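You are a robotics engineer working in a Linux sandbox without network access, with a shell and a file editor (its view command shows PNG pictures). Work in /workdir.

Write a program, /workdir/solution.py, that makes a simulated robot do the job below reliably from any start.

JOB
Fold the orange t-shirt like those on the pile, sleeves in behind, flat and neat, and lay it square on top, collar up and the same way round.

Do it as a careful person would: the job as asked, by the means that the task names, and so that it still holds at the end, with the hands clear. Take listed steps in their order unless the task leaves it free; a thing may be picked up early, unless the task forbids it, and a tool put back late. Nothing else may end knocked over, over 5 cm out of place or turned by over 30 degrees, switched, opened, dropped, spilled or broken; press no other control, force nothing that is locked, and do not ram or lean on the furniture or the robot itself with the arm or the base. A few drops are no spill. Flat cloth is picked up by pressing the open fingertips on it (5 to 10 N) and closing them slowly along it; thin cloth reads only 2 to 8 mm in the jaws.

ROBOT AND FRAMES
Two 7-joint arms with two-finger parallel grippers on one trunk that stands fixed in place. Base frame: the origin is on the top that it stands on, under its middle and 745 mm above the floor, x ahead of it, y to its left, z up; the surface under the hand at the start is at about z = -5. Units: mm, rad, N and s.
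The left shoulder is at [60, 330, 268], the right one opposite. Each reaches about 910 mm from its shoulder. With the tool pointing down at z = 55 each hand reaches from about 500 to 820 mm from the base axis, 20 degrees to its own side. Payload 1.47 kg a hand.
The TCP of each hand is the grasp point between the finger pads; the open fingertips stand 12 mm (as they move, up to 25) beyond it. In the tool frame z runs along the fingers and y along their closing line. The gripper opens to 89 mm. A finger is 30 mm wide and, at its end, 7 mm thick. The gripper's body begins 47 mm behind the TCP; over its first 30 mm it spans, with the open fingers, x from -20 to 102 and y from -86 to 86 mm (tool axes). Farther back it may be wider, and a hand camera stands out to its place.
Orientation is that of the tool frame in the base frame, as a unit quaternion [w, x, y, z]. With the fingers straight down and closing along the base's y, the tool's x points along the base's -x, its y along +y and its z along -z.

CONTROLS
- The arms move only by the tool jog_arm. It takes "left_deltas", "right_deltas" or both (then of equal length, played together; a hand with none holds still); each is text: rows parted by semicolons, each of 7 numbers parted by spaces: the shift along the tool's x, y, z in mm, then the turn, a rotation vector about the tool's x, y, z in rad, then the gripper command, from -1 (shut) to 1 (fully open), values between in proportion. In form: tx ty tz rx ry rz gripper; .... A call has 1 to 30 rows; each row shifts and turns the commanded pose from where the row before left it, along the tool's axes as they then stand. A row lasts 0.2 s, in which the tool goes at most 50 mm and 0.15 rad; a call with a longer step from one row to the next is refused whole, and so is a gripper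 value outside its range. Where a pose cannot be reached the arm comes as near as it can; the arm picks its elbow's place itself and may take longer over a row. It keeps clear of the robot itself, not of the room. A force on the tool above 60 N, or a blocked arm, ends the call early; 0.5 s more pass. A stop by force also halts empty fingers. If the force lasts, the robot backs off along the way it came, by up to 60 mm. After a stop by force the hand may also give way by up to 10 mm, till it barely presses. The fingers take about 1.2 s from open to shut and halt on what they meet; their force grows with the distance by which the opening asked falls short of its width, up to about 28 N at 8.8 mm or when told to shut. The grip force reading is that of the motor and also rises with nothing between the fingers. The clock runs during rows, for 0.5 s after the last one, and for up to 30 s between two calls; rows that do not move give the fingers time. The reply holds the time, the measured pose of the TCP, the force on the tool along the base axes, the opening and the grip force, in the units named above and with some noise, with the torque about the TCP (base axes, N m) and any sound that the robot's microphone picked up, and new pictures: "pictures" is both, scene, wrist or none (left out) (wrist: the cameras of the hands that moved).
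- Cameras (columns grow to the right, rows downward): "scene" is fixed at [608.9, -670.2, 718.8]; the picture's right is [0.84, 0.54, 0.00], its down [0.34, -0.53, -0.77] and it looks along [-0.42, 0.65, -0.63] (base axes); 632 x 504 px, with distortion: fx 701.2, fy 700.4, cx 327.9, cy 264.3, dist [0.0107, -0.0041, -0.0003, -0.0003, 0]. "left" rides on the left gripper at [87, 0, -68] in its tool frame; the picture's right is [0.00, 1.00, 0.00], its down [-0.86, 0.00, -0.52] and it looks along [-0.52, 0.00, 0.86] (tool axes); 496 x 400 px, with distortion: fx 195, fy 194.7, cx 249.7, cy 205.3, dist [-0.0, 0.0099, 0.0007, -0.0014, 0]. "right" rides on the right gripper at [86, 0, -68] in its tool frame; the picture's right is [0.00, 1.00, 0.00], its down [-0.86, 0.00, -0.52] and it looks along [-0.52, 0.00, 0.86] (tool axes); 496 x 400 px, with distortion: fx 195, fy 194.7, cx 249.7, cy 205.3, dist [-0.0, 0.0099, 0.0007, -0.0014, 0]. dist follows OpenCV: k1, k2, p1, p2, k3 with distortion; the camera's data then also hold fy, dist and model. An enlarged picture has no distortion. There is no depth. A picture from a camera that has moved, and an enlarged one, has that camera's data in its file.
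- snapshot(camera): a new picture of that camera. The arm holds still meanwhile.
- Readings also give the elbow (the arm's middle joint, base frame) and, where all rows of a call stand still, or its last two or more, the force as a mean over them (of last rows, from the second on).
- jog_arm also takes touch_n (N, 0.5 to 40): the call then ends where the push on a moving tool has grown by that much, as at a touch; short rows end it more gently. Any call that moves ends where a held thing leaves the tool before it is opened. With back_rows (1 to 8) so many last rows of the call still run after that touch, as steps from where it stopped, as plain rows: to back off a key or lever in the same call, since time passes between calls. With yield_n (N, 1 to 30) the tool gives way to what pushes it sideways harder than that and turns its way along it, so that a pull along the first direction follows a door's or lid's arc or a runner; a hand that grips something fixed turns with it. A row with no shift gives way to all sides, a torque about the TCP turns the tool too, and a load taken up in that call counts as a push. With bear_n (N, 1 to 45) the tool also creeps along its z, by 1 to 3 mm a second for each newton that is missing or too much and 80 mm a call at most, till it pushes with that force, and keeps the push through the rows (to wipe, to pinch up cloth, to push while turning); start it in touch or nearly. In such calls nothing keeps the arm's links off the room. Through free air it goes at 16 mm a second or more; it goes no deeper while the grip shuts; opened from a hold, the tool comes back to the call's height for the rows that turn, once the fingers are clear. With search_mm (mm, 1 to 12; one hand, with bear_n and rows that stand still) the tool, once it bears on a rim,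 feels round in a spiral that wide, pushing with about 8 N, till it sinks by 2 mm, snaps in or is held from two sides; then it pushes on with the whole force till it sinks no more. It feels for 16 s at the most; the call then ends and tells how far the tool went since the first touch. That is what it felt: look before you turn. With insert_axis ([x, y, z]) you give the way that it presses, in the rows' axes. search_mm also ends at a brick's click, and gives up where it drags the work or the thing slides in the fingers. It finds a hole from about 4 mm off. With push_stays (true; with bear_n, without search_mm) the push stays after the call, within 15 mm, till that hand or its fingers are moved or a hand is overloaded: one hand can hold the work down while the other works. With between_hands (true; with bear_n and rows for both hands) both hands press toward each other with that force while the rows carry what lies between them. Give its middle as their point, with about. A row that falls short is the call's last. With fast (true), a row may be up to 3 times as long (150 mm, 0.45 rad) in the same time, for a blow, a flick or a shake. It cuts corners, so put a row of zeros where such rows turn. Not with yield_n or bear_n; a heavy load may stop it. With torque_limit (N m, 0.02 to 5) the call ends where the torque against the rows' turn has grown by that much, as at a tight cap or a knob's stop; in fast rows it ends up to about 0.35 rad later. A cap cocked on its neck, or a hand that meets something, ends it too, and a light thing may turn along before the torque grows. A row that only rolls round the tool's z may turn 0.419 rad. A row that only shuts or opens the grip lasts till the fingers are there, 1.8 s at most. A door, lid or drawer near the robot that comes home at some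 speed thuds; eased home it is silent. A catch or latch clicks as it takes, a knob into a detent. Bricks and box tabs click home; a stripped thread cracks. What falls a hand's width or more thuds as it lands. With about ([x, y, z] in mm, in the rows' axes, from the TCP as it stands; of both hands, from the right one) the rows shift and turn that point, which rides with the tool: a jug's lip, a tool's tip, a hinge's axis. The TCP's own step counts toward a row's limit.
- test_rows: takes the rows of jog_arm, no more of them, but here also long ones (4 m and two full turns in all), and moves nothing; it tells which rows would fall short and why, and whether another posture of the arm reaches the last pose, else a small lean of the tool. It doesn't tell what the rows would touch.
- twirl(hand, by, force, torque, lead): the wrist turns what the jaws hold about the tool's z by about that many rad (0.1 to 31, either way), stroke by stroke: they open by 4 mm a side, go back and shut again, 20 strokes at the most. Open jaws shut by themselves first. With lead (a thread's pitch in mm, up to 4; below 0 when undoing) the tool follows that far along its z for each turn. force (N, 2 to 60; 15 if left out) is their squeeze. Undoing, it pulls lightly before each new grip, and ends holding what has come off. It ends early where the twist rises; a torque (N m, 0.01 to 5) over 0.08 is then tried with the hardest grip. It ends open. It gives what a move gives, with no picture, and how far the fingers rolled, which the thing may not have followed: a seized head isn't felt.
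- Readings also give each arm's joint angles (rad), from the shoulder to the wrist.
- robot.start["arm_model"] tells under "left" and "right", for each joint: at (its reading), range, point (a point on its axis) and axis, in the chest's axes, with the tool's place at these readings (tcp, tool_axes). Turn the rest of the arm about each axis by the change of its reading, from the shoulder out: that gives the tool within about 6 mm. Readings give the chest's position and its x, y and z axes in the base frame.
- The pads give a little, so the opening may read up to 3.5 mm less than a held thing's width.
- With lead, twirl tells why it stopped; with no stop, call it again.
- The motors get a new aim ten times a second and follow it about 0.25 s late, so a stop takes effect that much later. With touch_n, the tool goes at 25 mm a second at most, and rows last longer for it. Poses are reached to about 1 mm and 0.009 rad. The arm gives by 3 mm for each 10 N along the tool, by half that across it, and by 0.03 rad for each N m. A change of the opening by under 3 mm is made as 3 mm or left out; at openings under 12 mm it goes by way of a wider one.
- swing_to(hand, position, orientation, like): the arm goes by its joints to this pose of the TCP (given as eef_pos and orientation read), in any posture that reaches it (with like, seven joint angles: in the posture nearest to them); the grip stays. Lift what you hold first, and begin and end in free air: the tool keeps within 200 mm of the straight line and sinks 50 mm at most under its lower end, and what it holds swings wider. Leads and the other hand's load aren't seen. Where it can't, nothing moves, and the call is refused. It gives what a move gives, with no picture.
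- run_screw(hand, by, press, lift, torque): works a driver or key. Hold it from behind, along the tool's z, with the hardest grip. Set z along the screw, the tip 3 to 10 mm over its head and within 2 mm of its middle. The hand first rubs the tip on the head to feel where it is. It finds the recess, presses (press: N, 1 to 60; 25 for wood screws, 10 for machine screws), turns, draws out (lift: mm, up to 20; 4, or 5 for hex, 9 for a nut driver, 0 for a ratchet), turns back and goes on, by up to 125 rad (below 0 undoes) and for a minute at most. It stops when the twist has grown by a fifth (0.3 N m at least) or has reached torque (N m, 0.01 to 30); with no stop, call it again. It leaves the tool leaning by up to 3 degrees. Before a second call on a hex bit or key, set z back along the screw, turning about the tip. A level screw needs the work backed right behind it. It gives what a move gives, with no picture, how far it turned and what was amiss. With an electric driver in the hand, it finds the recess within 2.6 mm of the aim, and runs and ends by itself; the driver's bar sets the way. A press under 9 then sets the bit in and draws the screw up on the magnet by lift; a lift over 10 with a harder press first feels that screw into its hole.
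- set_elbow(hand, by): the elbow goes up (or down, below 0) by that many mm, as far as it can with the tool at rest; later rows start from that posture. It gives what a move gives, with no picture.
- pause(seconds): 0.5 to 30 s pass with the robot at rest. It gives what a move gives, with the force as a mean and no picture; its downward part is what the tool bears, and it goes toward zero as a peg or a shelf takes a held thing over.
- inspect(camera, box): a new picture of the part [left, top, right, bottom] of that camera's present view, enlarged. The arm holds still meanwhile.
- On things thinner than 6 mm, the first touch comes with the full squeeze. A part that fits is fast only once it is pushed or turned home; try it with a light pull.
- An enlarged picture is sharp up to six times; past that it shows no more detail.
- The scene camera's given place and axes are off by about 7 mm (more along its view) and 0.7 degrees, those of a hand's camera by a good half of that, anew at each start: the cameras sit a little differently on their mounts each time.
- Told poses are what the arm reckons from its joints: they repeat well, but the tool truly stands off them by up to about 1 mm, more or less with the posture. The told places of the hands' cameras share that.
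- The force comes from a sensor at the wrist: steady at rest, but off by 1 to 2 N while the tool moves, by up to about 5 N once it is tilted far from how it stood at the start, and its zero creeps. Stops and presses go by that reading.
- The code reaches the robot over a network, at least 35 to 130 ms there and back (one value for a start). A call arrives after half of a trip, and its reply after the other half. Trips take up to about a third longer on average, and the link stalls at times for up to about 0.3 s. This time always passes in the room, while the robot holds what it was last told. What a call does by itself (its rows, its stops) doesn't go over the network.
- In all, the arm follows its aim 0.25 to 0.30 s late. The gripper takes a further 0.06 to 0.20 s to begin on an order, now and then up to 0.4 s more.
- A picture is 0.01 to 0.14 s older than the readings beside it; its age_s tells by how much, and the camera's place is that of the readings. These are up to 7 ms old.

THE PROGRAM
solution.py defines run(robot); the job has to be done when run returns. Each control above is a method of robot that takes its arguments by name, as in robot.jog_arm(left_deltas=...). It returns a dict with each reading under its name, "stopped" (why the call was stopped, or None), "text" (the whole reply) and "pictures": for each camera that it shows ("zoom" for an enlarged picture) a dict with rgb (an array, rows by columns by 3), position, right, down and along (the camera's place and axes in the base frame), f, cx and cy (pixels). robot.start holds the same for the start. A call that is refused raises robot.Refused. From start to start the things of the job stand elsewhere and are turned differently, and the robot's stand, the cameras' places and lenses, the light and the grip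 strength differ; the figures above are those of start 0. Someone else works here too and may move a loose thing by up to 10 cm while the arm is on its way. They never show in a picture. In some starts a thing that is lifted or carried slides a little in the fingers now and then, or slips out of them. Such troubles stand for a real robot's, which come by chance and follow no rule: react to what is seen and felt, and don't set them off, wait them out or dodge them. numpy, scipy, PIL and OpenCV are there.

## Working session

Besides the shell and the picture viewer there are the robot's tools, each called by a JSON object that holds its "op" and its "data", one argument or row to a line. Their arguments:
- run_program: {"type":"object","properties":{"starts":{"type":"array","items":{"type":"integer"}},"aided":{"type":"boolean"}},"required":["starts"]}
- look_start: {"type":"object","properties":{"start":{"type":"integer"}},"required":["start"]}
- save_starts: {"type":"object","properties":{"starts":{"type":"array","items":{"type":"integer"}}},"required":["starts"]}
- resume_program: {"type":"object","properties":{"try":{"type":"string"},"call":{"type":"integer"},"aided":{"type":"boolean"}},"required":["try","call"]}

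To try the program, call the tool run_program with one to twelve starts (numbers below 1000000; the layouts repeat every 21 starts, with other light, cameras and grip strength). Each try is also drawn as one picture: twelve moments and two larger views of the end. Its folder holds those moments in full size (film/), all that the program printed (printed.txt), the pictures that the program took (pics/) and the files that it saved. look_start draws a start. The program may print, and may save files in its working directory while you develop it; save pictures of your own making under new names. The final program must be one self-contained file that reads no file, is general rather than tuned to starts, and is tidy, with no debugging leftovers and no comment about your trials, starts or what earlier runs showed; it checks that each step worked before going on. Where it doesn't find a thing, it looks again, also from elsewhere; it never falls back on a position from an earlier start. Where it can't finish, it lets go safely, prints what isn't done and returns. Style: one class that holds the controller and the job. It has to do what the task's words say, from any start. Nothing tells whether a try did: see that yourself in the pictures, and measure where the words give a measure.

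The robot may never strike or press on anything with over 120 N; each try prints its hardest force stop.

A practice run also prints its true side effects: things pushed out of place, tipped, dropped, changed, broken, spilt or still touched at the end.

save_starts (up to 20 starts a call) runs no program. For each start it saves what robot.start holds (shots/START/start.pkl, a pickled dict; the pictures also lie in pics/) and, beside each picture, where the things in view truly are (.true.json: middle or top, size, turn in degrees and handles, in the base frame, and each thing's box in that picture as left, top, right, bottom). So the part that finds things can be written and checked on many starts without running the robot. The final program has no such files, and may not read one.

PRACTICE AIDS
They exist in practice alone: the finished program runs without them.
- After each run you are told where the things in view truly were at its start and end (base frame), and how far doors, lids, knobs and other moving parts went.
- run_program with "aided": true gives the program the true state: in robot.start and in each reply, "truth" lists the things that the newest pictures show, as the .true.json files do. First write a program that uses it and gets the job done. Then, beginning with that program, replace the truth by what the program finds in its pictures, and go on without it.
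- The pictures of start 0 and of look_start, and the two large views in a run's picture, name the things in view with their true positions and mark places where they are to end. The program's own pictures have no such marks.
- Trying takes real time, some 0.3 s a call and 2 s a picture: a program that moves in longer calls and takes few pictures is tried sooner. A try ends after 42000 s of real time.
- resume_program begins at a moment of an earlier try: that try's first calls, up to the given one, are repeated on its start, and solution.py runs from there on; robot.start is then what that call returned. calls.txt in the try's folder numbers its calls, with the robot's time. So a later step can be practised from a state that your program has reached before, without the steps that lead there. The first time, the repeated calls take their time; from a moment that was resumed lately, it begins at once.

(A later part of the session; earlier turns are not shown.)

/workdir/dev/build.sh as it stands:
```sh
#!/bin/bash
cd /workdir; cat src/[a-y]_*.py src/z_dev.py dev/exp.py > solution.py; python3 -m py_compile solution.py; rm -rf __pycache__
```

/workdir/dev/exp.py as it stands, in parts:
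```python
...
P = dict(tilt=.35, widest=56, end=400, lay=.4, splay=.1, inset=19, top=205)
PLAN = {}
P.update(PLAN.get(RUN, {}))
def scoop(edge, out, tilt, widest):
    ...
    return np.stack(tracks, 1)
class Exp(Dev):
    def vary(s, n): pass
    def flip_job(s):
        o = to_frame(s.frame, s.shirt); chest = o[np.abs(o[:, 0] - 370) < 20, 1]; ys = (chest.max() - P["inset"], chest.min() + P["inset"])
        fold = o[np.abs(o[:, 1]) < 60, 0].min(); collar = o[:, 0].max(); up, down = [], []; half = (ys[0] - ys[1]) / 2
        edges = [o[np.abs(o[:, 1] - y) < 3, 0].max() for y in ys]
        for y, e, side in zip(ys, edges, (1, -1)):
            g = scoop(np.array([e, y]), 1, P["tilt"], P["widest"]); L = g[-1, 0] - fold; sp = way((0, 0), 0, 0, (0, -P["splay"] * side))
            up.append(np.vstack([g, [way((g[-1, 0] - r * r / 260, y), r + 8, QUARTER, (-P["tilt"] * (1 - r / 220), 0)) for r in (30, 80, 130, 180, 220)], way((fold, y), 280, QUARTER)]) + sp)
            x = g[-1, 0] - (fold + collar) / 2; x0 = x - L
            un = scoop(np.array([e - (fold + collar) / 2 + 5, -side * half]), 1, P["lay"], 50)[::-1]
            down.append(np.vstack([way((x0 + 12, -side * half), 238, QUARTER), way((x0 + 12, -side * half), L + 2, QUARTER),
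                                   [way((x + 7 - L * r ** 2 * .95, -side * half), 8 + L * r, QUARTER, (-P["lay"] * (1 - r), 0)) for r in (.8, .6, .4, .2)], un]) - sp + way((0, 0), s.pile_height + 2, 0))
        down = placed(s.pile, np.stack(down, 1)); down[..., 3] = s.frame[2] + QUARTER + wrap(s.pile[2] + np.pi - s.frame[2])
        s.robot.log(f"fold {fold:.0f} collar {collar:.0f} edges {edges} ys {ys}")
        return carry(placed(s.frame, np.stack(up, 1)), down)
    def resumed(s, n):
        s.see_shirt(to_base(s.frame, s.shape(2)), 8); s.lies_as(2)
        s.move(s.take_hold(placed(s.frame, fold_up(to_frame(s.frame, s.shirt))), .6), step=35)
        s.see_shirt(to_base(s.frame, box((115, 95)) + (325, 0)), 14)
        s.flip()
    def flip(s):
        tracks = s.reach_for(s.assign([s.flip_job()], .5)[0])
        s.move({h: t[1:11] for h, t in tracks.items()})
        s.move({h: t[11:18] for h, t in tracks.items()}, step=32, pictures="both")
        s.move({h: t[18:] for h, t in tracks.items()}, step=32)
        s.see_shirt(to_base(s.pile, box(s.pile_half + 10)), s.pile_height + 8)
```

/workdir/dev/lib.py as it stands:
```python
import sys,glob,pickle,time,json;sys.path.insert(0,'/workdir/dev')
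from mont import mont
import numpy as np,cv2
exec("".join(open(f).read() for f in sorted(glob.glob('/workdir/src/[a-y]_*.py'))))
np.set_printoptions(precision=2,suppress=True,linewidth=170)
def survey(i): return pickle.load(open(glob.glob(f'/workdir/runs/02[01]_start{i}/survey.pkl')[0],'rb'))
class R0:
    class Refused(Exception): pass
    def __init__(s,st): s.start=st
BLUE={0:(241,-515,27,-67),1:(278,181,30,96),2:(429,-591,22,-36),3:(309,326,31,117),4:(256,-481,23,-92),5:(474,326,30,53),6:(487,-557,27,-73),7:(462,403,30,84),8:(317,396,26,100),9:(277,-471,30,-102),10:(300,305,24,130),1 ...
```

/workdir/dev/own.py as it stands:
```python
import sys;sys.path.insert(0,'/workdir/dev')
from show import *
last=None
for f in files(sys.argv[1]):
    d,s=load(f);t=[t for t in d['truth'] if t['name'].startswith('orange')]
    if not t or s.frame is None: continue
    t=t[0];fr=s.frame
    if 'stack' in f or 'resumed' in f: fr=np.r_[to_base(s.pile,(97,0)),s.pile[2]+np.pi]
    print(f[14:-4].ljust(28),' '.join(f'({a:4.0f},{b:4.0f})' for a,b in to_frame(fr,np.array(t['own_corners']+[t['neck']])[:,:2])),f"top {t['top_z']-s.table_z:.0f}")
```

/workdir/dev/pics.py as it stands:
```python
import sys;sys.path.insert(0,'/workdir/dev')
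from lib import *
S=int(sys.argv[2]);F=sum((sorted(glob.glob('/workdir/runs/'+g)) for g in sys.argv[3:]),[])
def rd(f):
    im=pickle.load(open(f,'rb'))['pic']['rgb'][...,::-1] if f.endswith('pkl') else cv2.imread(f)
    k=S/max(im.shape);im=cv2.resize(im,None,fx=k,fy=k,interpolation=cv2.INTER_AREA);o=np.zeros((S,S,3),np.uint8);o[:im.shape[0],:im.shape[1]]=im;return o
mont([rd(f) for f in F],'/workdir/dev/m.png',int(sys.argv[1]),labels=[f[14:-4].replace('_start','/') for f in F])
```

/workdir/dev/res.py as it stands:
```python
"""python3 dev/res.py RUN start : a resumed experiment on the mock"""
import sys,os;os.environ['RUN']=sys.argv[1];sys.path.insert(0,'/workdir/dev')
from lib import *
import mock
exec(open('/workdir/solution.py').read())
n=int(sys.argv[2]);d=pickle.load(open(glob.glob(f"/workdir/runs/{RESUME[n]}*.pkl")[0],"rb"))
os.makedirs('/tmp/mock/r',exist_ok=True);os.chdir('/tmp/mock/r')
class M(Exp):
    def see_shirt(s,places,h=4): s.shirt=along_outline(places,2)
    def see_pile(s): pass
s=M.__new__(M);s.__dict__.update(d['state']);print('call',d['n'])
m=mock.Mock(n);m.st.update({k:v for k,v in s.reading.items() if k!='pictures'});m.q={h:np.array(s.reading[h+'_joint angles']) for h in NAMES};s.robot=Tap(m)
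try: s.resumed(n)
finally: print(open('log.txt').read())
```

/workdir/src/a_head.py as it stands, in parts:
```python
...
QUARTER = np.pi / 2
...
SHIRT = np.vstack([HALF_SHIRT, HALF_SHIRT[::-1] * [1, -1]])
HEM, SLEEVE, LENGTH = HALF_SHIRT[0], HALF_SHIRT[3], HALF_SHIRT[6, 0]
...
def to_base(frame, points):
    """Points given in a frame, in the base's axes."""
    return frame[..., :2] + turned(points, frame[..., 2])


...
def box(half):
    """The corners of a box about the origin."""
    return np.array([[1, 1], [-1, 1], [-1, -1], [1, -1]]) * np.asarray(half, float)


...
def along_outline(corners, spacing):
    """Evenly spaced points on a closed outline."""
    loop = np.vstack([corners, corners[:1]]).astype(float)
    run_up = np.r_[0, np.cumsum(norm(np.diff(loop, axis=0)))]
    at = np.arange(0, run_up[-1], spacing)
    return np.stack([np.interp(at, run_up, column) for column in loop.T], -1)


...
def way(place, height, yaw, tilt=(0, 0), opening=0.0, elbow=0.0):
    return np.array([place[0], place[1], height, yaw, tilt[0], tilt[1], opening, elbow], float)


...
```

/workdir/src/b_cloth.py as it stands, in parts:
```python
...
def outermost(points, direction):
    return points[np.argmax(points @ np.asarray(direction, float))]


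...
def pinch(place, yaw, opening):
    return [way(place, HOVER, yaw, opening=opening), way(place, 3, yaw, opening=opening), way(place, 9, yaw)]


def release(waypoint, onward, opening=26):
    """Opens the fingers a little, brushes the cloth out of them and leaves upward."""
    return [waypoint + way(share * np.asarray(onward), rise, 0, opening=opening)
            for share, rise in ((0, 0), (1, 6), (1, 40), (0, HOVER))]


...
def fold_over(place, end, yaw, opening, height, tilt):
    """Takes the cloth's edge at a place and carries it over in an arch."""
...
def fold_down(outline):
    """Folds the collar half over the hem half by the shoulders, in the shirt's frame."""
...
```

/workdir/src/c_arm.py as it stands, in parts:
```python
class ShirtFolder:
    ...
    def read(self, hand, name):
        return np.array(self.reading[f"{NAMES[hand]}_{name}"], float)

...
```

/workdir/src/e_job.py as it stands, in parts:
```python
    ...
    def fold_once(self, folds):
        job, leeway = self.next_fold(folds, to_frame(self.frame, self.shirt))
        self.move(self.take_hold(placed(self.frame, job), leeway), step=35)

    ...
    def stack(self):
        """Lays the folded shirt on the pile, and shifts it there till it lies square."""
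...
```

```bash
cd /workdir; cut -c1-230 runs/054*/log.txt | grep -v "swing<\|settle"; python3 dev/pics.py 3 560 '054*/pics/*.png'
```

```text
#80 [2s t=None] LOOK 08_resumed z=-1.8 own=[[523, -132, 11], [501, -162, 15], [281, 121, 10], [253, 52, 22]] neck=[218, 151, 0] open=0.52 top=34.0
#80 [2s t=None] LIES 2 True miss=9 sur=6 up=False [ 522.98 -152.48    2.35]
#80 [2s t=None] HOLD room=2 cost=65 1:[470.0, -189.0] yaw=0.8 tilt=0.25,0.43 j3=-0.4 0:[560.0, -103.0] yaw=0.8 tilt=0.20,0.44 j3=0.4
#86 [15s t=271.6]   move<take_hold<resumed<run<<module>  564 -100 27 o=44.6 F=-1 1 5 q=0.4 1.0 0.4 1.2 -0.1 1.0 1.5 | 468 -194 28 o=44.6 F=-0 1 4 q=0.7 0.2 -0.3 2.5 0.8 0.3 -1.2
#86 [15s t=271.6] TIGHT [41. 68. -0.]
#87 [41s t=274.2]   move<take_hold<resumed<run<<module>  564 -100 28 o=4.0 F=-2 2 7 q=0.4 1.0 0.4 1.2 -0.1 1.0 1.5 | 466 -194 30 o=3.6 F=0 2 7 q=0.7 0.2 -0.3 2.5 0.8 0.3 -1.2
#88 [104s t=280.0]   move<resumed<run<<module><_run_code  282 185 147 o=24.1 F=-1 -0 1 q=0.1 -0.9 0.3 3.0 0.7 0.9 0.7 | 184 89 144 o=23.8 F=0 0 0 q=0.9 0.0 0.6 2.3 -0.6 0.9 1.0
#92 [111s t=None] LOOK 09_resumed z=-1.8 own=[[232, 159, 0], [209, 131, 6], [297, 114, 10], [266, 48, 19]] neck=[235, 146, 0] open=0.27 top=38.0
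#92 [111s t=None] fold 213 collar 437 edges [np.float64(426.191794013051), np.float64(413.05649072592564)] ys (np.float64(70.59245464476382), np.float64(-75.95052930852563))
#92 [111s t=None] HOLD room=1 cost=43 1:[186.0, 89.0] yaw=0.8 tilt=0.33,0.44 j3=0.9 0:[299.0, 182.0] yaw=0.8 tilt=0.41,0.43 j3=0.2
#98 [169s t=301.9]   move<flip<resumed<run<<module>  308 180 28 o=6.9 F=-2 0 6 q=0.5 -0.1 0.1 2.9 1.4 0.2 0.0 | 189 82 29 o=6.3 F=1 -0 4 q=0.7 0.4 0.7 2.3 -0.8 0.8 1.2
#99 [222s t=306.1]   move<flip<resumed<run<<module>  382 -32 301 o=5.6 F=-1 -0 0 q=0.2 -0.0 0.6 1.9 0.2 1.3 1.6 | 291 -149 301 o=5.6 F=0 0 -0 q=0.4 -0.8 0.1 2.5 0.2 1.3 -0.5
#99 [222s t=306.1] TIGHT [52. 95. -2.]
#100 [315s t=312.7]   move<flip<resumed<run<<module>  362 -400 70 o=5.3 F=-2 -1 5 q=0.7 1.2 0.7 0.9 -0.2 0.7 2.4 | 349 -565 72 o=5.6 F=-1 1 9 q=1.3 -1.1 -1.7 2.1 -0.9 1.6 -1.4
#101 [365s t=316.5]   move<flip<resumed<run<<module>  371 -402 156 o=49.5 F=-2 -0 1 q=0.7 1.1 0.7 0.9 -0.2 0.8 2.4 | 358 -566 161 o=49.5 F=0 -0 -1 q=1.2 -1.0 -1.5 2.0 -0.8 1.8 -1.4
#105 [370s t=None] LOOK 10_flip z=-1.8 own=[[326, -472, 72], [329, -518, 85], [313, -454, 68], [274, -511, 57]] neck=[334, -478, 68] open=0.21 top=87.0
```

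View /workdir/dev/m.png

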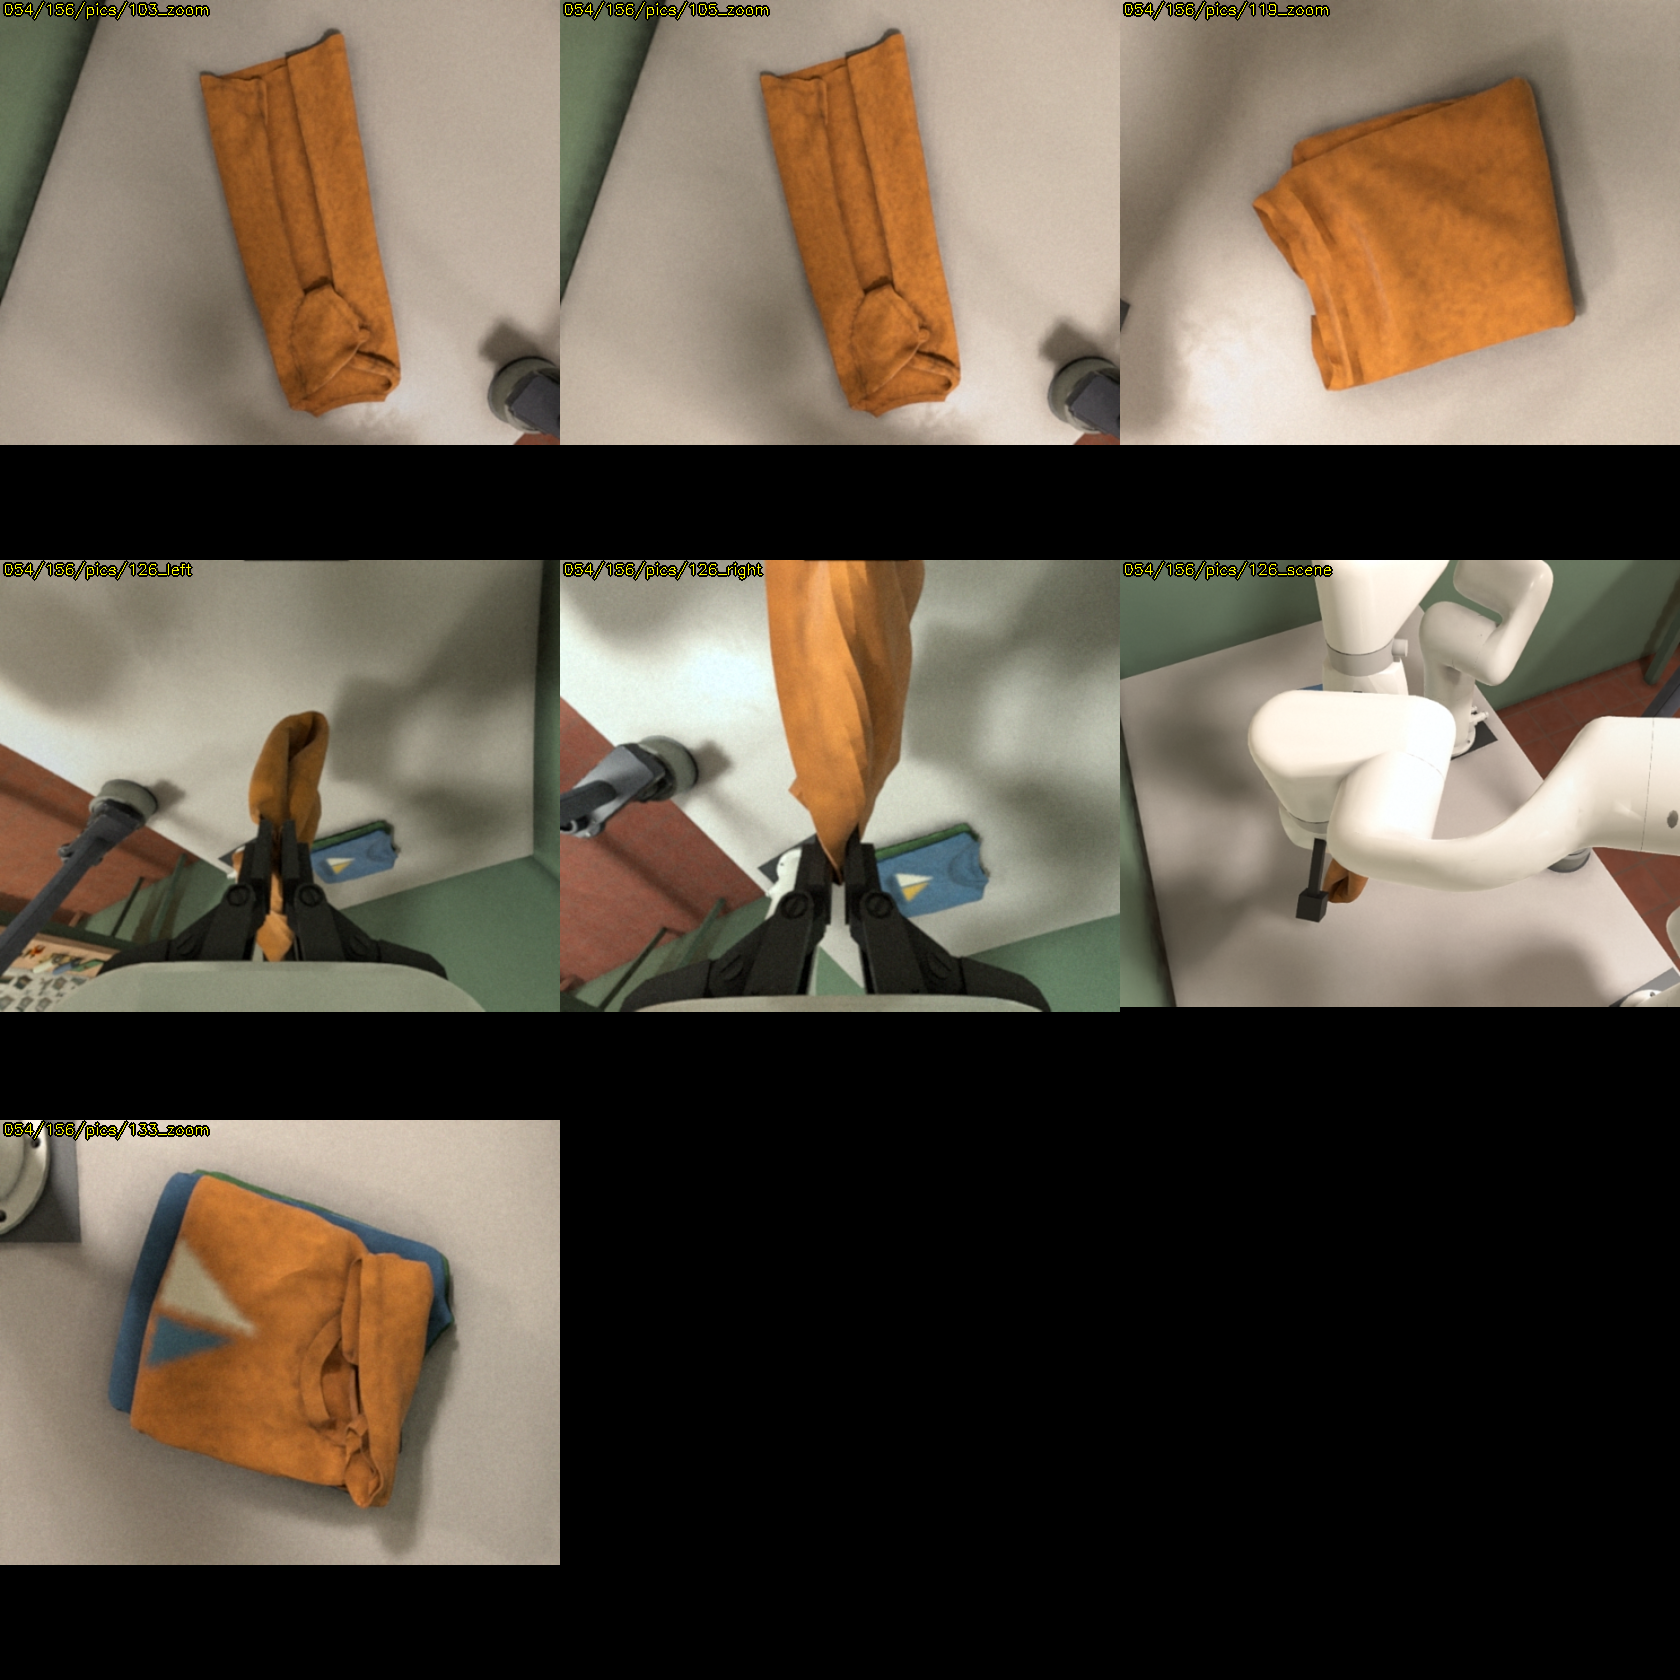

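```bash
cd /workdir && cp dev/exp.py dev/exp054.py && python3 - <<'EOF'
s=open('dev/exp052.py').read()
s=s[s.index("ROUNDS"):]
s='RESUME = {156: "045_start156/05", 157: "045_start157/05"}\n'+s
s=s.replace(s[s.index("PLAN = "):s.index("P.update")],"PLAN = {}\n")
s=s.replace("class Exp(Dev):\n",'''def fold_sleeve(outline, crease):
    side = np.sign(crease)
    spot = outermost(outline, (0.3, side)) + (-4, -5 * side)
    return fold_over(spot, spot * (1, -1) + (0, 2 * crease + 5 * side), 0, 30, 14, 0.55)[:, None]
def fold_side(outline, crease):
    side = np.sign(crease)
    spots = [outermost(outline, (-1, side)) + (14, -2 * side), outermost(outline[np.abs(outline[:, 0] - 355) < 8], (0, side)) + (0, -5 * side)]
    return np.stack([fold_over(spot, spot * (1, -1) + (0, 2 * crease + 5 * side), 0, opening, 14, 0.55) for spot, opening in zip(spots, (30, 38))], 1)
class Exp(Dev):
    def creases(s): return (HEM[1] + 4, -HEM[1] - 4, s.pile_half[1] - 4, 4 - s.pile_half[1])
    def shape(self, folds):
        half = self.pile_half[1] - 2
        if folds == 5:
            return along_outline(box((LENGTH / 4, half)) + (LENGTH / 4 - 12, 0), 4)
        outline = along_outline(SHIRT, 4)
        for crease in self.creases()[:folds]:
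            outline = along_outline(outline[np.sign(crease) * outline[:, 1] < abs(crease) + 2], 4)
        return outline
    def next_fold(self, folds, outline):
        if folds == 4: return fold_down(outline), 0.6
        return (fold_sleeve, fold_side)[folds // 2](outline, self.creases()[folds]), 1.0
    def lies_as(s, folds):
        up = s.face_up; s.face_up = (up != (folds == 5)) != (folds == 3); ok = super().lies_as(folds); s.face_up = up; return ok
''')
s=s.replace("    def resumed(s, n):\n",'''    def resumed(s, n):
        s.see_shirt(to_base(s.frame, SHIRT)); s.lies_as(0)
        for k in range(5):
            s.fold_once(k); s.see_shirt(to_base(s.frame, s.shape(k + 1)), 14 if k == 4 else 8); s.lies_as(k + 1)
''')
open('dev/exp.py','w').write(s)
EOF
dev/build.sh; python3 dev/res.py 55 156 | grep -v "<" | cut -c1-200
```

```text
call 54
#0 [0s t=0.0] LIES 0 False miss=0 sur=1 up=True [ 527.91 -144.8     2.36]
#0 [0s t=0.0] HOLD room=25 cost=0 0:[119.0, -78.0] yaw=-0.8 tilt=0.00,0.55 j3=0.0
#5 [1s t=215.0] LIES 1 False miss=1 sur=0 up=True [ 528.17 -144.55    2.36]
#5 [1s t=215.0] HOLD room=33 cost=0 0:[460.0, 264.0] yaw=-0.8 tilt=0.00,0.55 j3=0.0
#10 [1s t=223.8] LIES 2 False miss=0 sur=0 up=True [ 527.7  -145.03    2.36]
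#10 [1s t=223.8] HOLD room=33 cost=0 1:[407.0, -246.0] yaw=-0.8 tilt=0.00,0.55 j3=0.0 0:[159.0, -2.0] yaw=-0.8 tilt=0.00,0.55 j3=0.0
#17 [1s t=235.1] LIES 3 False miss=1 sur=0 up=False [ 527.77 -144.4     2.36]
#17 [1s t=235.1] HOLD room=21 cost=2 1:[626.0, -23.0] yaw=2.4 tilt=0.02,0.53 j3=0.0 0:[384.0, 223.0] yaw=-0.8 tilt=0.02,0.53 j3=-0.4
#23 [1s t=245.5] LIES 4 False miss=1 sur=0 up=True [ 528.21 -144.93    2.36]
#23 [2s t=245.5] HOLD room=16 cost=10 1:[188.0, 93.0] yaw=0.8 tilt=0.21,0.48 j3=0.0 0:[290.0, 195.0] yaw=0.8 tilt=0.20,0.41 j3=0.1
#30 [2s t=260.3] LIES 5 True miss=1 sur=0 up=False [ 528.13 -144.66    2.36]
#30 [3s t=260.3] HOLD room=16 cost=37 1:[414.0, -134.0] yaw=-0.8 tilt=0.42,0.42 j3=0.0
```

{"op": "resume_program", "data": {
  "try": "045_start156",
  "call": 54,
  "aided": true
}}

```text
start 156: the program ran to its end; ended at 354 s after 66 calls; force stops 0; side effects: none; picture: runs/055_start156/film.png
truly, at the start (base frame, mm): orange t-shirt middle [240.0, -14.0, 24.0], its own corners (two of the hem, then the upper outer ends) [[258.0, -7.0, 0.0], [195.0, 14.0, 0.0], [154.0, 26.0, 4.0], [339.0, -25.0, 0.0]], the middle of its top edge [164.0, 72.0, 0.0], 24% lying open; folded blue t-shirt middle [277.0, -471.0, 30.0], turned -102.0 degrees; folded green t-shirt middle [287.0, -474.0, 9.0], turned -105.0 degrees
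truly, at the end (base frame, mm): orange t-shirt middle [277.0, -470.0, 55.0], its own corners (two of the hem, then the upper outer ends) [[345.0, -459.0, 50.0], [335.0, -515.0, 56.0], [301.0, -570.0, 58.0], [331.0, -411.0, 68.0]], the middle of its top edge [373.0, -482.0, 42.0], 27% lying open
```

```bash
cd /workdir; cut -c1-230 runs/055*/log.txt | grep -v "swing<\|settle"; python3 dev/show.py '055*/*resumed' 4 500; python3 dev/own.py '055*/*resumed'
```

```text
#56 [2s t=None] LOOK 06_resumed z=-1.8 own=[[633, -38, 6], [414, -251, 8], [165, 15, 16], [450, 239, 14]] neck=[231, 164, 2] open=0.92 top=22.0
#56 [2s t=None] LIES 0 True miss=10 sur=13 up=False [ 525.44 -146.83    2.34]
#56 [2s t=None] HOLD room=32 cost=0 0:[142.0, -22.0] yaw=-0.8 tilt=0.00,0.55 j3=0.0
#59 [10s t=212.7]   move<take_hold<fold_once<resumed<run  142 -23 28 o=30.0 F=-1 1 5 q=1.3 0.1 0.1 2.6 -0.0 0.4 0.6 | 225 -191 583 o=88.8 F=0 -0 -0 q=0.7 -0.4 0.0 1.3 0.0 2.2 0.3
#60 [33s t=215.1]   move<take_hold<fold_once<resumed<run  142 -23 27 o=0.0 F=-1 0 7 q=1.3 0.1 0.1 2.6 -0.0 0.4 0.6 | 225 -191 583 o=88.8 F=0 0 -0 q=0.7 -0.4 0.0 1.3 0.0 2.2 0.3
#61 [54s t=217.2]   move<take_hold<fold_once<resumed<run  142 -24 29 o=26.1 F=-1 0 2 q=1.3 0.1 0.1 2.6 -0.0 0.4 0.6 | 225 -191 583 o=88.8 F=0 -0 -0 q=0.7 -0.4 0.0 1.3 0.0 2.2 0.3
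#62 [63s t=218.2]   move<take_hold<fold_once<resumed<run  142 -20 26 o=42.2 F=-1 2 9 q=1.3 0.1 0.1 2.6 -0.0 0.4 0.6 | 225 -191 583 o=88.8 F=0 0 -0 q=0.7 -0.4 0.0 1.3 0.0 2.2 0.3
#63 [87s t=220.6]   move<take_hold<fold_once<resumed<run  141 -23 27 o=3.3 F=-1 -1 6 q=1.2 0.1 0.1 2.6 -0.0 0.4 0.6 | 225 -191 583 o=88.8 F=0 0 -0 q=0.7 -0.4 0.0 1.3 0.0 2.2 0.3
#64 [114s t=224.0]   move<fold_once<resumed<run<<module>  185 21 131 o=24.1 F=-2 0 0 q=1.0 -0.3 -0.1 2.7 0.7 0.8 -0.4 | 225 -191 583 o=88.8 F=0 -0 -0 q=0.7 -0.4 0.0 1.3 0.0 2.2 0.3
#67 [118s t=None] LOOK 07_resumed z=-1.8 own=[[628, -33, 7], [412, -253, 8], [191, 34, 14], [447, 240, 15]] neck=[220, 154, 0] open=0.9 top=29.0
#67 [118s t=None] LIES 1 True miss=13 sur=14 up=False [ 522.89 -147.48    2.36]
#67 [118s t=None] HOLD room=33 cost=0 0:[463.0, 235.0] yaw=-0.8 tilt=0.00,0.55 j3=0.0
#70 [124s t=234.2]   move<take_hold<fold_once<resumed<run  463 235 27 o=30.0 F=-1 1 2 q=0.2 0.2 0.1 2.5 -0.0 0.5 -0.5 | 324 -32 493 o=88.8 F=0 0 0 q=0.8 -0.3 0.0 1.6 -0.0 1.7 0.3
#71 [145s t=236.6]   move<take_hold<fold_once<resumed<run  464 233 26 o=2.3 F=-1 -0 6 q=0.2 0.2 0.1 2.5 -0.0 0.5 -0.5 | 324 -32 493 o=88.8 F=0 0 0 q=0.8 -0.3 0.0 1.6 -0.0 1.7 0.3
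#72 [171s t=240.2]   move<fold_once<resumed<run<<module>  364 139 131 o=24.4 F=-0 1 -0 q=0.5 -0.2 0.3 2.6 -0.7 0.9 0.5 | 324 -32 493 o=88.8 F=0 0 0 q=0.8 -0.3 0.0 1.6 -0.0 1.7 0.3
#75 [175s t=None] LOOK 08_resumed z=-1.8 own=[[628, -31, 6], [412, -253, 8], [191, 34, 14], [347, 144, 13]] neck=[220, 155, 0] open=0.85 top=29.0
#75 [175s t=None] LIES 2 True miss=15 sur=4 up=False [ 522.25 -147.24    2.37]
#75 [175s t=None] HOLD room=33 cost=0 1:[404.0, -243.0] yaw=-0.8 tilt=0.00,0.55 j3=0.0 0:[165.0, -2.0] yaw=-0.8 tilt=0.00,0.55 j3=0.0
#81 [186s t=255.2]   move<take_hold<fold_once<resumed<run  166 -3 27 o=38.3 F=-1 1 4 q=1.2 0.1 0.0 2.7 -0.0 0.4 0.5 | 404 -243 27 o=30.0 F=0 0 1 q=0.3 0.1 -0.0 2.7 -0.0 0.4 1.0
#82 [206s t=257.6]   move<take_hold<fold_once<resumed<run  165 -2 28 o=3.6 F=0 -0 6 q=1.2 0.0 0.0 2.7 -0.0 0.4 0.5 | 406 -241 25 o=2.3 F=1 1 7 q=0.3 0.1 -0.0 2.7 0.0 0.4 1.0
#83 [237s t=261.2]   move<fold_once<resumed<run<<module>  252 87 131 o=23.8 F=-1 1 1 q=1.0 -0.3 -0.4 2.7 0.5 0.9 -0.5 | 496 -148 128 o=24.1 F=1 -0 -1 q=0.4 0.5 0.0 1.6 -0.2 1.6 1.3
#87 [244s t=None] LOOK 09_resumed z=-1.8 own=[[630, -30, 2], [509, -150, 14], [253, 93, 4], [348, 145, 13]] neck=[222, 158, 8] open=0.69 top=34.0
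#87 [244s t=None] LIES 3 True miss=13 sur=5 up=True [ 523.94 -150.27    2.36]
#87 [244s t=None] HOLD room=23 cost=3 1:[614.0, -23.0] yaw=2.4 tilt=0.01,0.52 j3=1.1 0:[383.0, 200.0] yaw=-0.8 tilt=0.03,0.51 j3=0.0
#92 [255s t=279.1]   move<take_hold<fold_once<resumed<run  383 200 27 o=38.3 F=-2 0 4 q=0.4 0.0 -0.0 2.7 0.0 0.4 -0.4 | 614 -22 26 o=30.0 F=1 1 5 q=-0.1 1.1 1.0 1.4 -0.9 1.1 -1.4
#93 [281s t=281.5]   move<take_hold<fold_once<resumed<run  383 200 28 o=3.3 F=-1 -1 5 q=0.4 0.0 -0.0 2.7 0.0 0.4 -0.4 | 615 -23 26 o=2.3 F=-1 -1 7 q=-0.1 1.1 0.9 1.4 -0.9 1.1 -1.4
#94 [310s t=284.9]   move<fold_once<resumed<run<<module>  290 109 131 o=24.4 F=-0 0 0 q=0.6 -0.3 0.5 2.7 -0.5 0.9 0.6 | 518 -121 130 o=24.4 F=-0 0 0 q=-1.1 0.6 1.4 2.4 -1.0 0.3 -1.3
#98 [318s t=None] LOOK 10_resumed z=-1.8 own=[[525, -129, 9], [497, -164, 15], [247, 85, 3], [321, 139, 4]] neck=[214, 150, 2] open=0.54 top=36.0
#98 [318s t=None] LIES 4 True miss=11 sur=9 up=False [ 523.89 -152.      2.37]
#98 [318s t=None] HOLD room=17 cost=5 1:[183.0, 74.0] yaw=0.8 tilt=0.20,0.45 j3=0.3 0:[285.0, 184.0] yaw=0.8 tilt=0.17,0.43 j3=-0.1
#101 [324s t=300.3] POSTURE off by 0.11 wanted [ 1.  -0.1  0.3  2.6 -0.1  0.5  0.6]
#104 [332s t=305.7]   move<take_hold<fold_once<resumed<run  290 187 26 o=49.5 F=-1 -0 4 q=0.6 -0.1 -0.1 2.9 0.3 0.5 1.0 | 181 70 26 o=50.5 F=-0 0 2 q=1.0 0.2 0.2 2.6 -0.5 0.2 0.9
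#105 [405s t=312.1]   move<take_hold<fold_once<resumed<run  290 186 28 o=5.0 F=-1 -1 9 q=0.6 -0.2 -0.1 2.9 0.3 0.5 1.0 | 180 72 28 o=5.6 F=0 -0 7 q=1.0 0.2 0.2 2.6 -0.5 0.2 0.9
#106 [465s t=318.0]   move<fold_once<resumed<run<<module>  564 -85 140 o=23.8 F=-1 0 1 q=0.6 0.9 0.0 0.9 0.1 1.5 1.4 | 459 -203 140 o=23.8 F=-0 -0 -0 q=0.6 0.0 -0.5 2.3 0.5 1.0 -1.0
#110 [472s t=None] LOOK 11_resumed z=-1.8 own=[[516, -115, 9], [492, -152, 11], [439, -188, 11], [527, -67, 27]] neck=[531, -145, 0] open=0.28 top=46.0
#110 [472s t=None] LIES 5 True miss=21 sur=14 up=False [ 528.36 -157.89    2.38]
#112 [475s t=None] LOOK 12_see_pile z=-1.8 own=[[516, -115, 9], [492, -152, 11], [439, -188, 11], [527, -67, 27]] neck=[531, -145, 0] open=0.28 top=46.0
#112 [476s t=None] HOLD room=20 cost=36 1:[408.0, -158.0] yaw=-0.8 tilt=0.42,0.42 j3=-0.1
#115 [516s t=338.6]   move<lay_on_pile<resumed<run<<module>  271 287 583 o=23.8 F=-1 -0 0 q=0.2 -0.5 -0.0 1.3 -0.0 2.2 1.5 | 412 -155 31 o=7.3 F=0 1 5 q=1.1 0.2 -0.5 2.6 1.7 0.2 -0.3
#116 [602s t=345.4]   move<lay_on_pile<resumed<run<<module>  271 287 583 o=23.8 F=-1 0 1 q=0.2 -0.5 -0.0 1.3 -0.0 2.2 1.5 | 268 -537 140 o=6.9 F=-1 0 -0 q=0.3 -0.7 -1.2 2.5 -0.4 1.2 -0.4
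#117 [650s t=349.8]   move<lay_on_pile<resumed<run<<module>  271 287 583 o=23.8 F=-1 0 1 q=0.2 -0.5 -0.0 1.3 -0.0 2.2 1.5 | 265 -565 164 o=56.1 F=-0 0 -0 q=0.3 -0.7 -1.2 2.4 -0.3 1.2 -0.4
#120 [654s t=None] LOOK 13_resumed z=-1.8 own=[[345, -459, 50], [335, -515, 56], [301, -570, 58], [331, -411, 68]] neck=[373, -482, 42] open=0.27 top=86.0
055_start156/06_resumed      (-164,-498) (   6,-244) ( 305,-453) (  72,-731) ( 271,-613) top 24
055_start156/07_resumed      (-158,-502) (   8,-242) ( 283,-477) (  75,-732) ( 280,-601) top 31
055_start156/08_resumed      (-158,-504) (   8,-242) ( 283,-477) ( 153,-617) ( 280,-602) top 31
055_start156/09_resumed      (-159,-505) ( -66,-363) ( 235,-548) ( 153,-618) ( 279,-605) top 36
055_start156/10_resumed      ( -77,-387) ( -57,-347) ( 239,-539) ( 178,-607) ( 285,-596) top 38
055_start156/11_resumed      ( -65,-399) ( -50,-357) (  -5,-311) ( -66,-448) ( -86,-372) top 48
055_start156/13_resumed      (  30, -27) (  28,  30) (  50,  91) (  53, -71) (  -3, -10) top 88
```

View /workdir/dev/m.png

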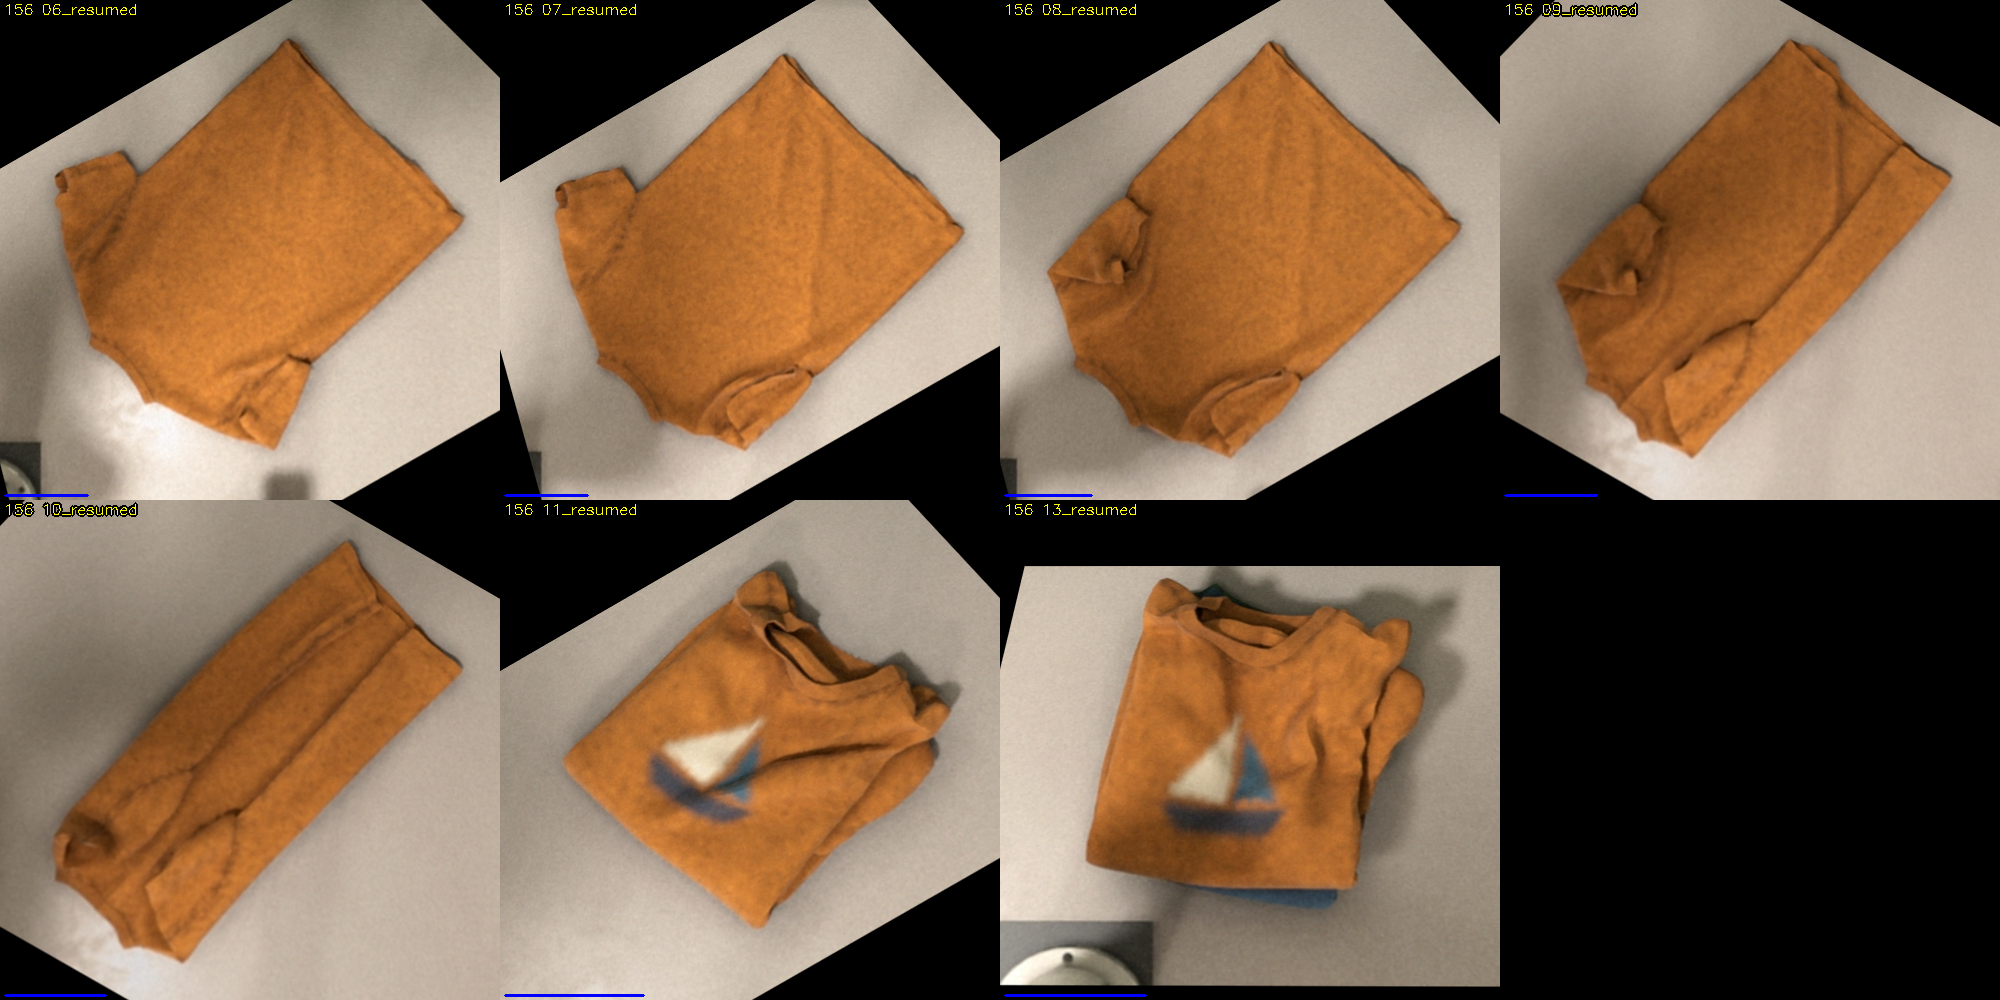

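```bash
cd /workdir && cp dev/exp.py dev/exp055.py && cat > dev/exp.py <<'EOF'
RESUME = {156: "045_start156/07", 157: "045_start157/07", 153: "045_start153/07", 151: "045_start151/07", 165: "045_start165/07"}
ROUNDS = 1
RUN = int(os.getcwd().split("/")[-1][:3]) if "runs" in os.getcwd() else int(os.environ.get("RUN", 0))
P = dict(arch=50, tilt=.6, splay=.18, inset=17, opening=50, end=20, step=35, spread=2)
PLAN = {56: dict(arch=45), 57: dict(arch=75)}
P.update(PLAN.get(RUN, {}))
def fold_down(outline):
    chest, tracks = outline[np.abs(outline[:, 0] - 360) < 20, 1], []
    for across, side in ((chest.max() - P["inset"], 1), (chest.min() + P["inset"], -1)):
        spot = np.array([outline[np.abs(outline[:, 1] - across) < 3, 0].max() - 12, across]); y = across + side * P["spread"]
        arch = [way((x, y), z, QUARTER, (t * P["tilt"], 0)) for x, z, t in ((spot[0] - 8, 35, .1), (spot[0] - 50, P["arch"], .4), (spot[0] - 150, P["arch"], 1), (P["end"] + 40, P["arch"], 1), (P["end"], 22, 1))]
        tracks.append(np.array(pinch(spot, QUARTER, P["opening"]) + arch + release(arch[-1], (-22, 0), 24)) + way((0, 0), 0, 0, (0, -side * P["splay"])))
    return np.stack(tracks, 1)
class Exp(Dev):
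    def vary(s, n): pass
    def resumed(s, n):
        s.see_shirt(to_base(s.frame, s.shape(2)), 8); s.lies_as(2)
        s.folded()
    def folded(s):
        s.fold_once(2); s.see_shirt(to_base(s.frame, s.shape(3)), 14); s.lies_as(3)
EOF
dev/build.sh; python3 dev/res.py 56 156 | grep -v "<" | cut -c1-200
```

```text
call 78
#0 [0s t=0.0] LIES 2 True miss=1 sur=0 up=False [ 528.47 -147.56    2.33]
#0 [0s t=0.0] HOLD room=15 cost=11 1:[196.0, 101.0] yaw=0.8 tilt=0.23,0.64 j3=0.0 0:[299.0, 198.0] yaw=0.8 tilt=0.20,0.64 j3=0.2
#8 [1s t=272.0] LIES 3 False miss=1 sur=0 up=False [ 528.7  -147.42    2.33]
```

{"op": "resume_program", "data": {
  "try": "045_start156",
  "call": 78,
  "aided": true
}}

```text
start 156: the program ran to its end; ended at 288 s after 14 calls; force stops 0; side effects: none; picture: runs/056_start156/film.png
truly, at the start (base frame, mm): orange t-shirt middle [240.0, -14.0, 24.0], its own corners (two of the hem, then the upper outer ends) [[258.0, -7.0, 0.0], [195.0, 14.0, 0.0], [154.0, 26.0, 4.0], [339.0, -25.0, 0.0]], the middle of its top edge [164.0, 72.0, 0.0], 24% lying open; folded blue t-shirt middle [277.0, -471.0, 30.0], turned -102.0 degrees; folded green t-shirt middle [287.0, -474.0, 9.0], turned -105.0 degrees
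truly, at the end (base frame, mm): orange t-shirt middle [459.0, -88.0, 12.0], its own corners (two of the hem, then the upper outer ends) [[530.0, -145.0, 10.0], [503.0, -177.0, 15.0], [506.0, -108.0, 23.0], [448.0, -140.0, 8.0]], the middle of its top edge [533.0, -164.0, 19.0], 27% lying open
```

{"op": "resume_program", "data": {
  "try": "045_start156",
  "call": 78,
  "aided": true
}}

```text
start 156: the program ran to its end; ended at 289 s after 14 calls; force stops 0; side effects: none; picture: runs/057_start156/film.png
truly, at the start (base frame, mm): orange t-shirt middle [240.0, -14.0, 24.0], its own corners (two of the hem, then the upper outer ends) [[258.0, -7.0, 0.0], [195.0, 14.0, 0.0], [154.0, 26.0, 4.0], [339.0, -25.0, 0.0]], the middle of its top edge [164.0, 72.0, 0.0], 24% lying open; folded blue t-shirt middle [277.0, -471.0, 30.0], turned -102.0 degrees; folded green t-shirt middle [287.0, -474.0, 9.0], turned -105.0 degrees
truly, at the end (base frame, mm): orange t-shirt middle [451.0, -81.0, 13.0], its own corners (two of the hem, then the upper outer ends) [[518.0, -133.0, 10.0], [494.0, -162.0, 14.0], [502.0, -106.0, 26.0], [458.0, -142.0, 10.0]], the middle of its top edge [533.0, -161.0, 16.0], 26% lying open
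```

```bash
cd /workdir; cut -c1-230 runs/05[67]*/log.txt | grep -v "swing<\|settle"; python3 dev/show.py '045_start156/0[78],05[67]*/*folded' 4 500; python3 dev/own.py '045_start156/0[78],05[67]*/*folded'
```

```text
#80 [2s t=None] LOOK 08_resumed z=-1.8 own=[[523, -132, 11], [501, -162, 15], [281, 121, 10], [253, 52, 22]] neck=[218, 151, 0] open=0.52 top=34.0
#80 [2s t=None] LIES 2 True miss=9 sur=6 up=False [ 522.95 -152.6     2.35]
#80 [2s t=None] HOLD room=14 cost=7 1:[184.0, 87.0] yaw=0.8 tilt=0.21,0.64 j3=0.0 0:[289.0, 187.0] yaw=0.8 tilt=0.18,0.63 j3=0.2
#83 [8s t=267.0] POSTURE off by 0.10 wanted [ 1.3 -0.1  0.   2.5 -0.2  0.5  0.7]
#86 [15s t=272.3]   move<take_hold<fold_once<folded<resumed  292 190 27 o=50.5 F=-2 -0 4 q=0.2 -0.1 0.3 2.9 0.5 0.5 0.9 | 181 83 27 o=50.5 F=1 1 4 q=1.3 0.2 -0.0 2.5 -0.4 0.2 0.9
#87 [51s t=275.9]   move<take_hold<fold_once<folded<resumed  293 189 29 o=4.0 F=0 -1 7 q=0.2 -0.1 0.3 2.9 0.5 0.5 0.9 | 182 84 28 o=3.6 F=1 -1 8 q=1.3 0.2 -0.0 2.5 -0.4 0.2 0.9
#88 [113s t=281.1]   move<fold_once<folded<resumed<run  564 -86 141 o=24.1 F=-1 1 0 q=0.5 0.9 0.3 0.9 -0.1 1.4 1.5 | 463 -204 137 o=23.8 F=-1 -0 -1 q=0.4 0.2 -0.4 2.2 0.7 1.2 -1.1
#92 [118s t=None] LOOK 09_folded z=-1.8 own=[[530, -145, 10], [503, -177, 15], [506, -108, 23], [448, -140, 8]] neck=[533, -164, 19] open=0.27 top=46.0
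#92 [118s t=None] LIES 3 True miss=12 sur=2 up=True [ 526.83 -167.65    2.31]
#80 [2s t=None] LOOK 08_resumed z=-1.8 own=[[523, -132, 11], [501, -162, 15], [281, 121, 10], [253, 52, 22]] neck=[218, 151, 0] open=0.52 top=34.0
#80 [2s t=None] LIES 2 True miss=9 sur=6 up=False [ 522.99 -152.46    2.35]
#80 [2s t=None] HOLD room=14 cost=7 1:[185.0, 87.0] yaw=0.8 tilt=0.21,0.64 j3=0.0 0:[288.0, 187.0] yaw=0.8 tilt=0.18,0.63 j3=0.2
#83 [8s t=267.0] POSTURE off by 0.15 wanted [ 1.3 -0.1  0.   2.5 -0.2  0.5  0.7]
#86 [16s t=272.1]   move<take_hold<fold_once<folded<resumed  292 190 27 o=50.5 F=-1 -0 4 q=0.2 -0.1 0.3 2.9 0.5 0.5 0.9 | 181 83 27 o=50.5 F=-1 -1 4 q=1.3 0.2 -0.0 2.5 -0.4 0.2 0.9
#87 [54s t=275.6]   move<take_hold<fold_once<folded<resumed  293 191 29 o=3.6 F=-1 0 7 q=0.2 -0.1 0.3 2.9 0.5 0.5 0.8 | 181 84 28 o=3.6 F=1 -1 9 q=1.3 0.2 -0.0 2.5 -0.5 0.2 0.9
#88 [107s t=281.4]   move<fold_once<folded<resumed<run  565 -85 140 o=24.4 F=-1 0 0 q=0.5 0.9 0.3 0.9 -0.1 1.4 1.5 | 463 -204 137 o=23.8 F=-0 -0 -0 q=0.6 0.2 -0.6 2.2 0.7 1.2 -1.2
#92 [113s t=None] LOOK 09_folded z=-1.8 own=[[518, -133, 10], [494, -162, 14], [502, -106, 26], [458, -142, 10]] neck=[533, -161, 16] open=0.26 top=43.0
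#92 [113s t=None] LIES 3 True miss=22 sur=4 up=True [ 520.17 -160.04    2.32]
045_start156/07_fold         (  15,  -7) (   9,  30) ( 365,  -5) ( 334,  63) ( 430,  20) top 36
045_start156/08_fold         (  34, -14) (  25,  30) (  54, -24) (  85,-108) ( -18,   7) top 47
056_start156/09_folded       (   0, -10) (  -3,  31) (  44, -19) (  62,  44) ( -15,   1) top 48
057_start156/09_folded       (  17, -10) (  14,  27) (  48, -18) (  53,  39) ( -13,  -1) top 45
```

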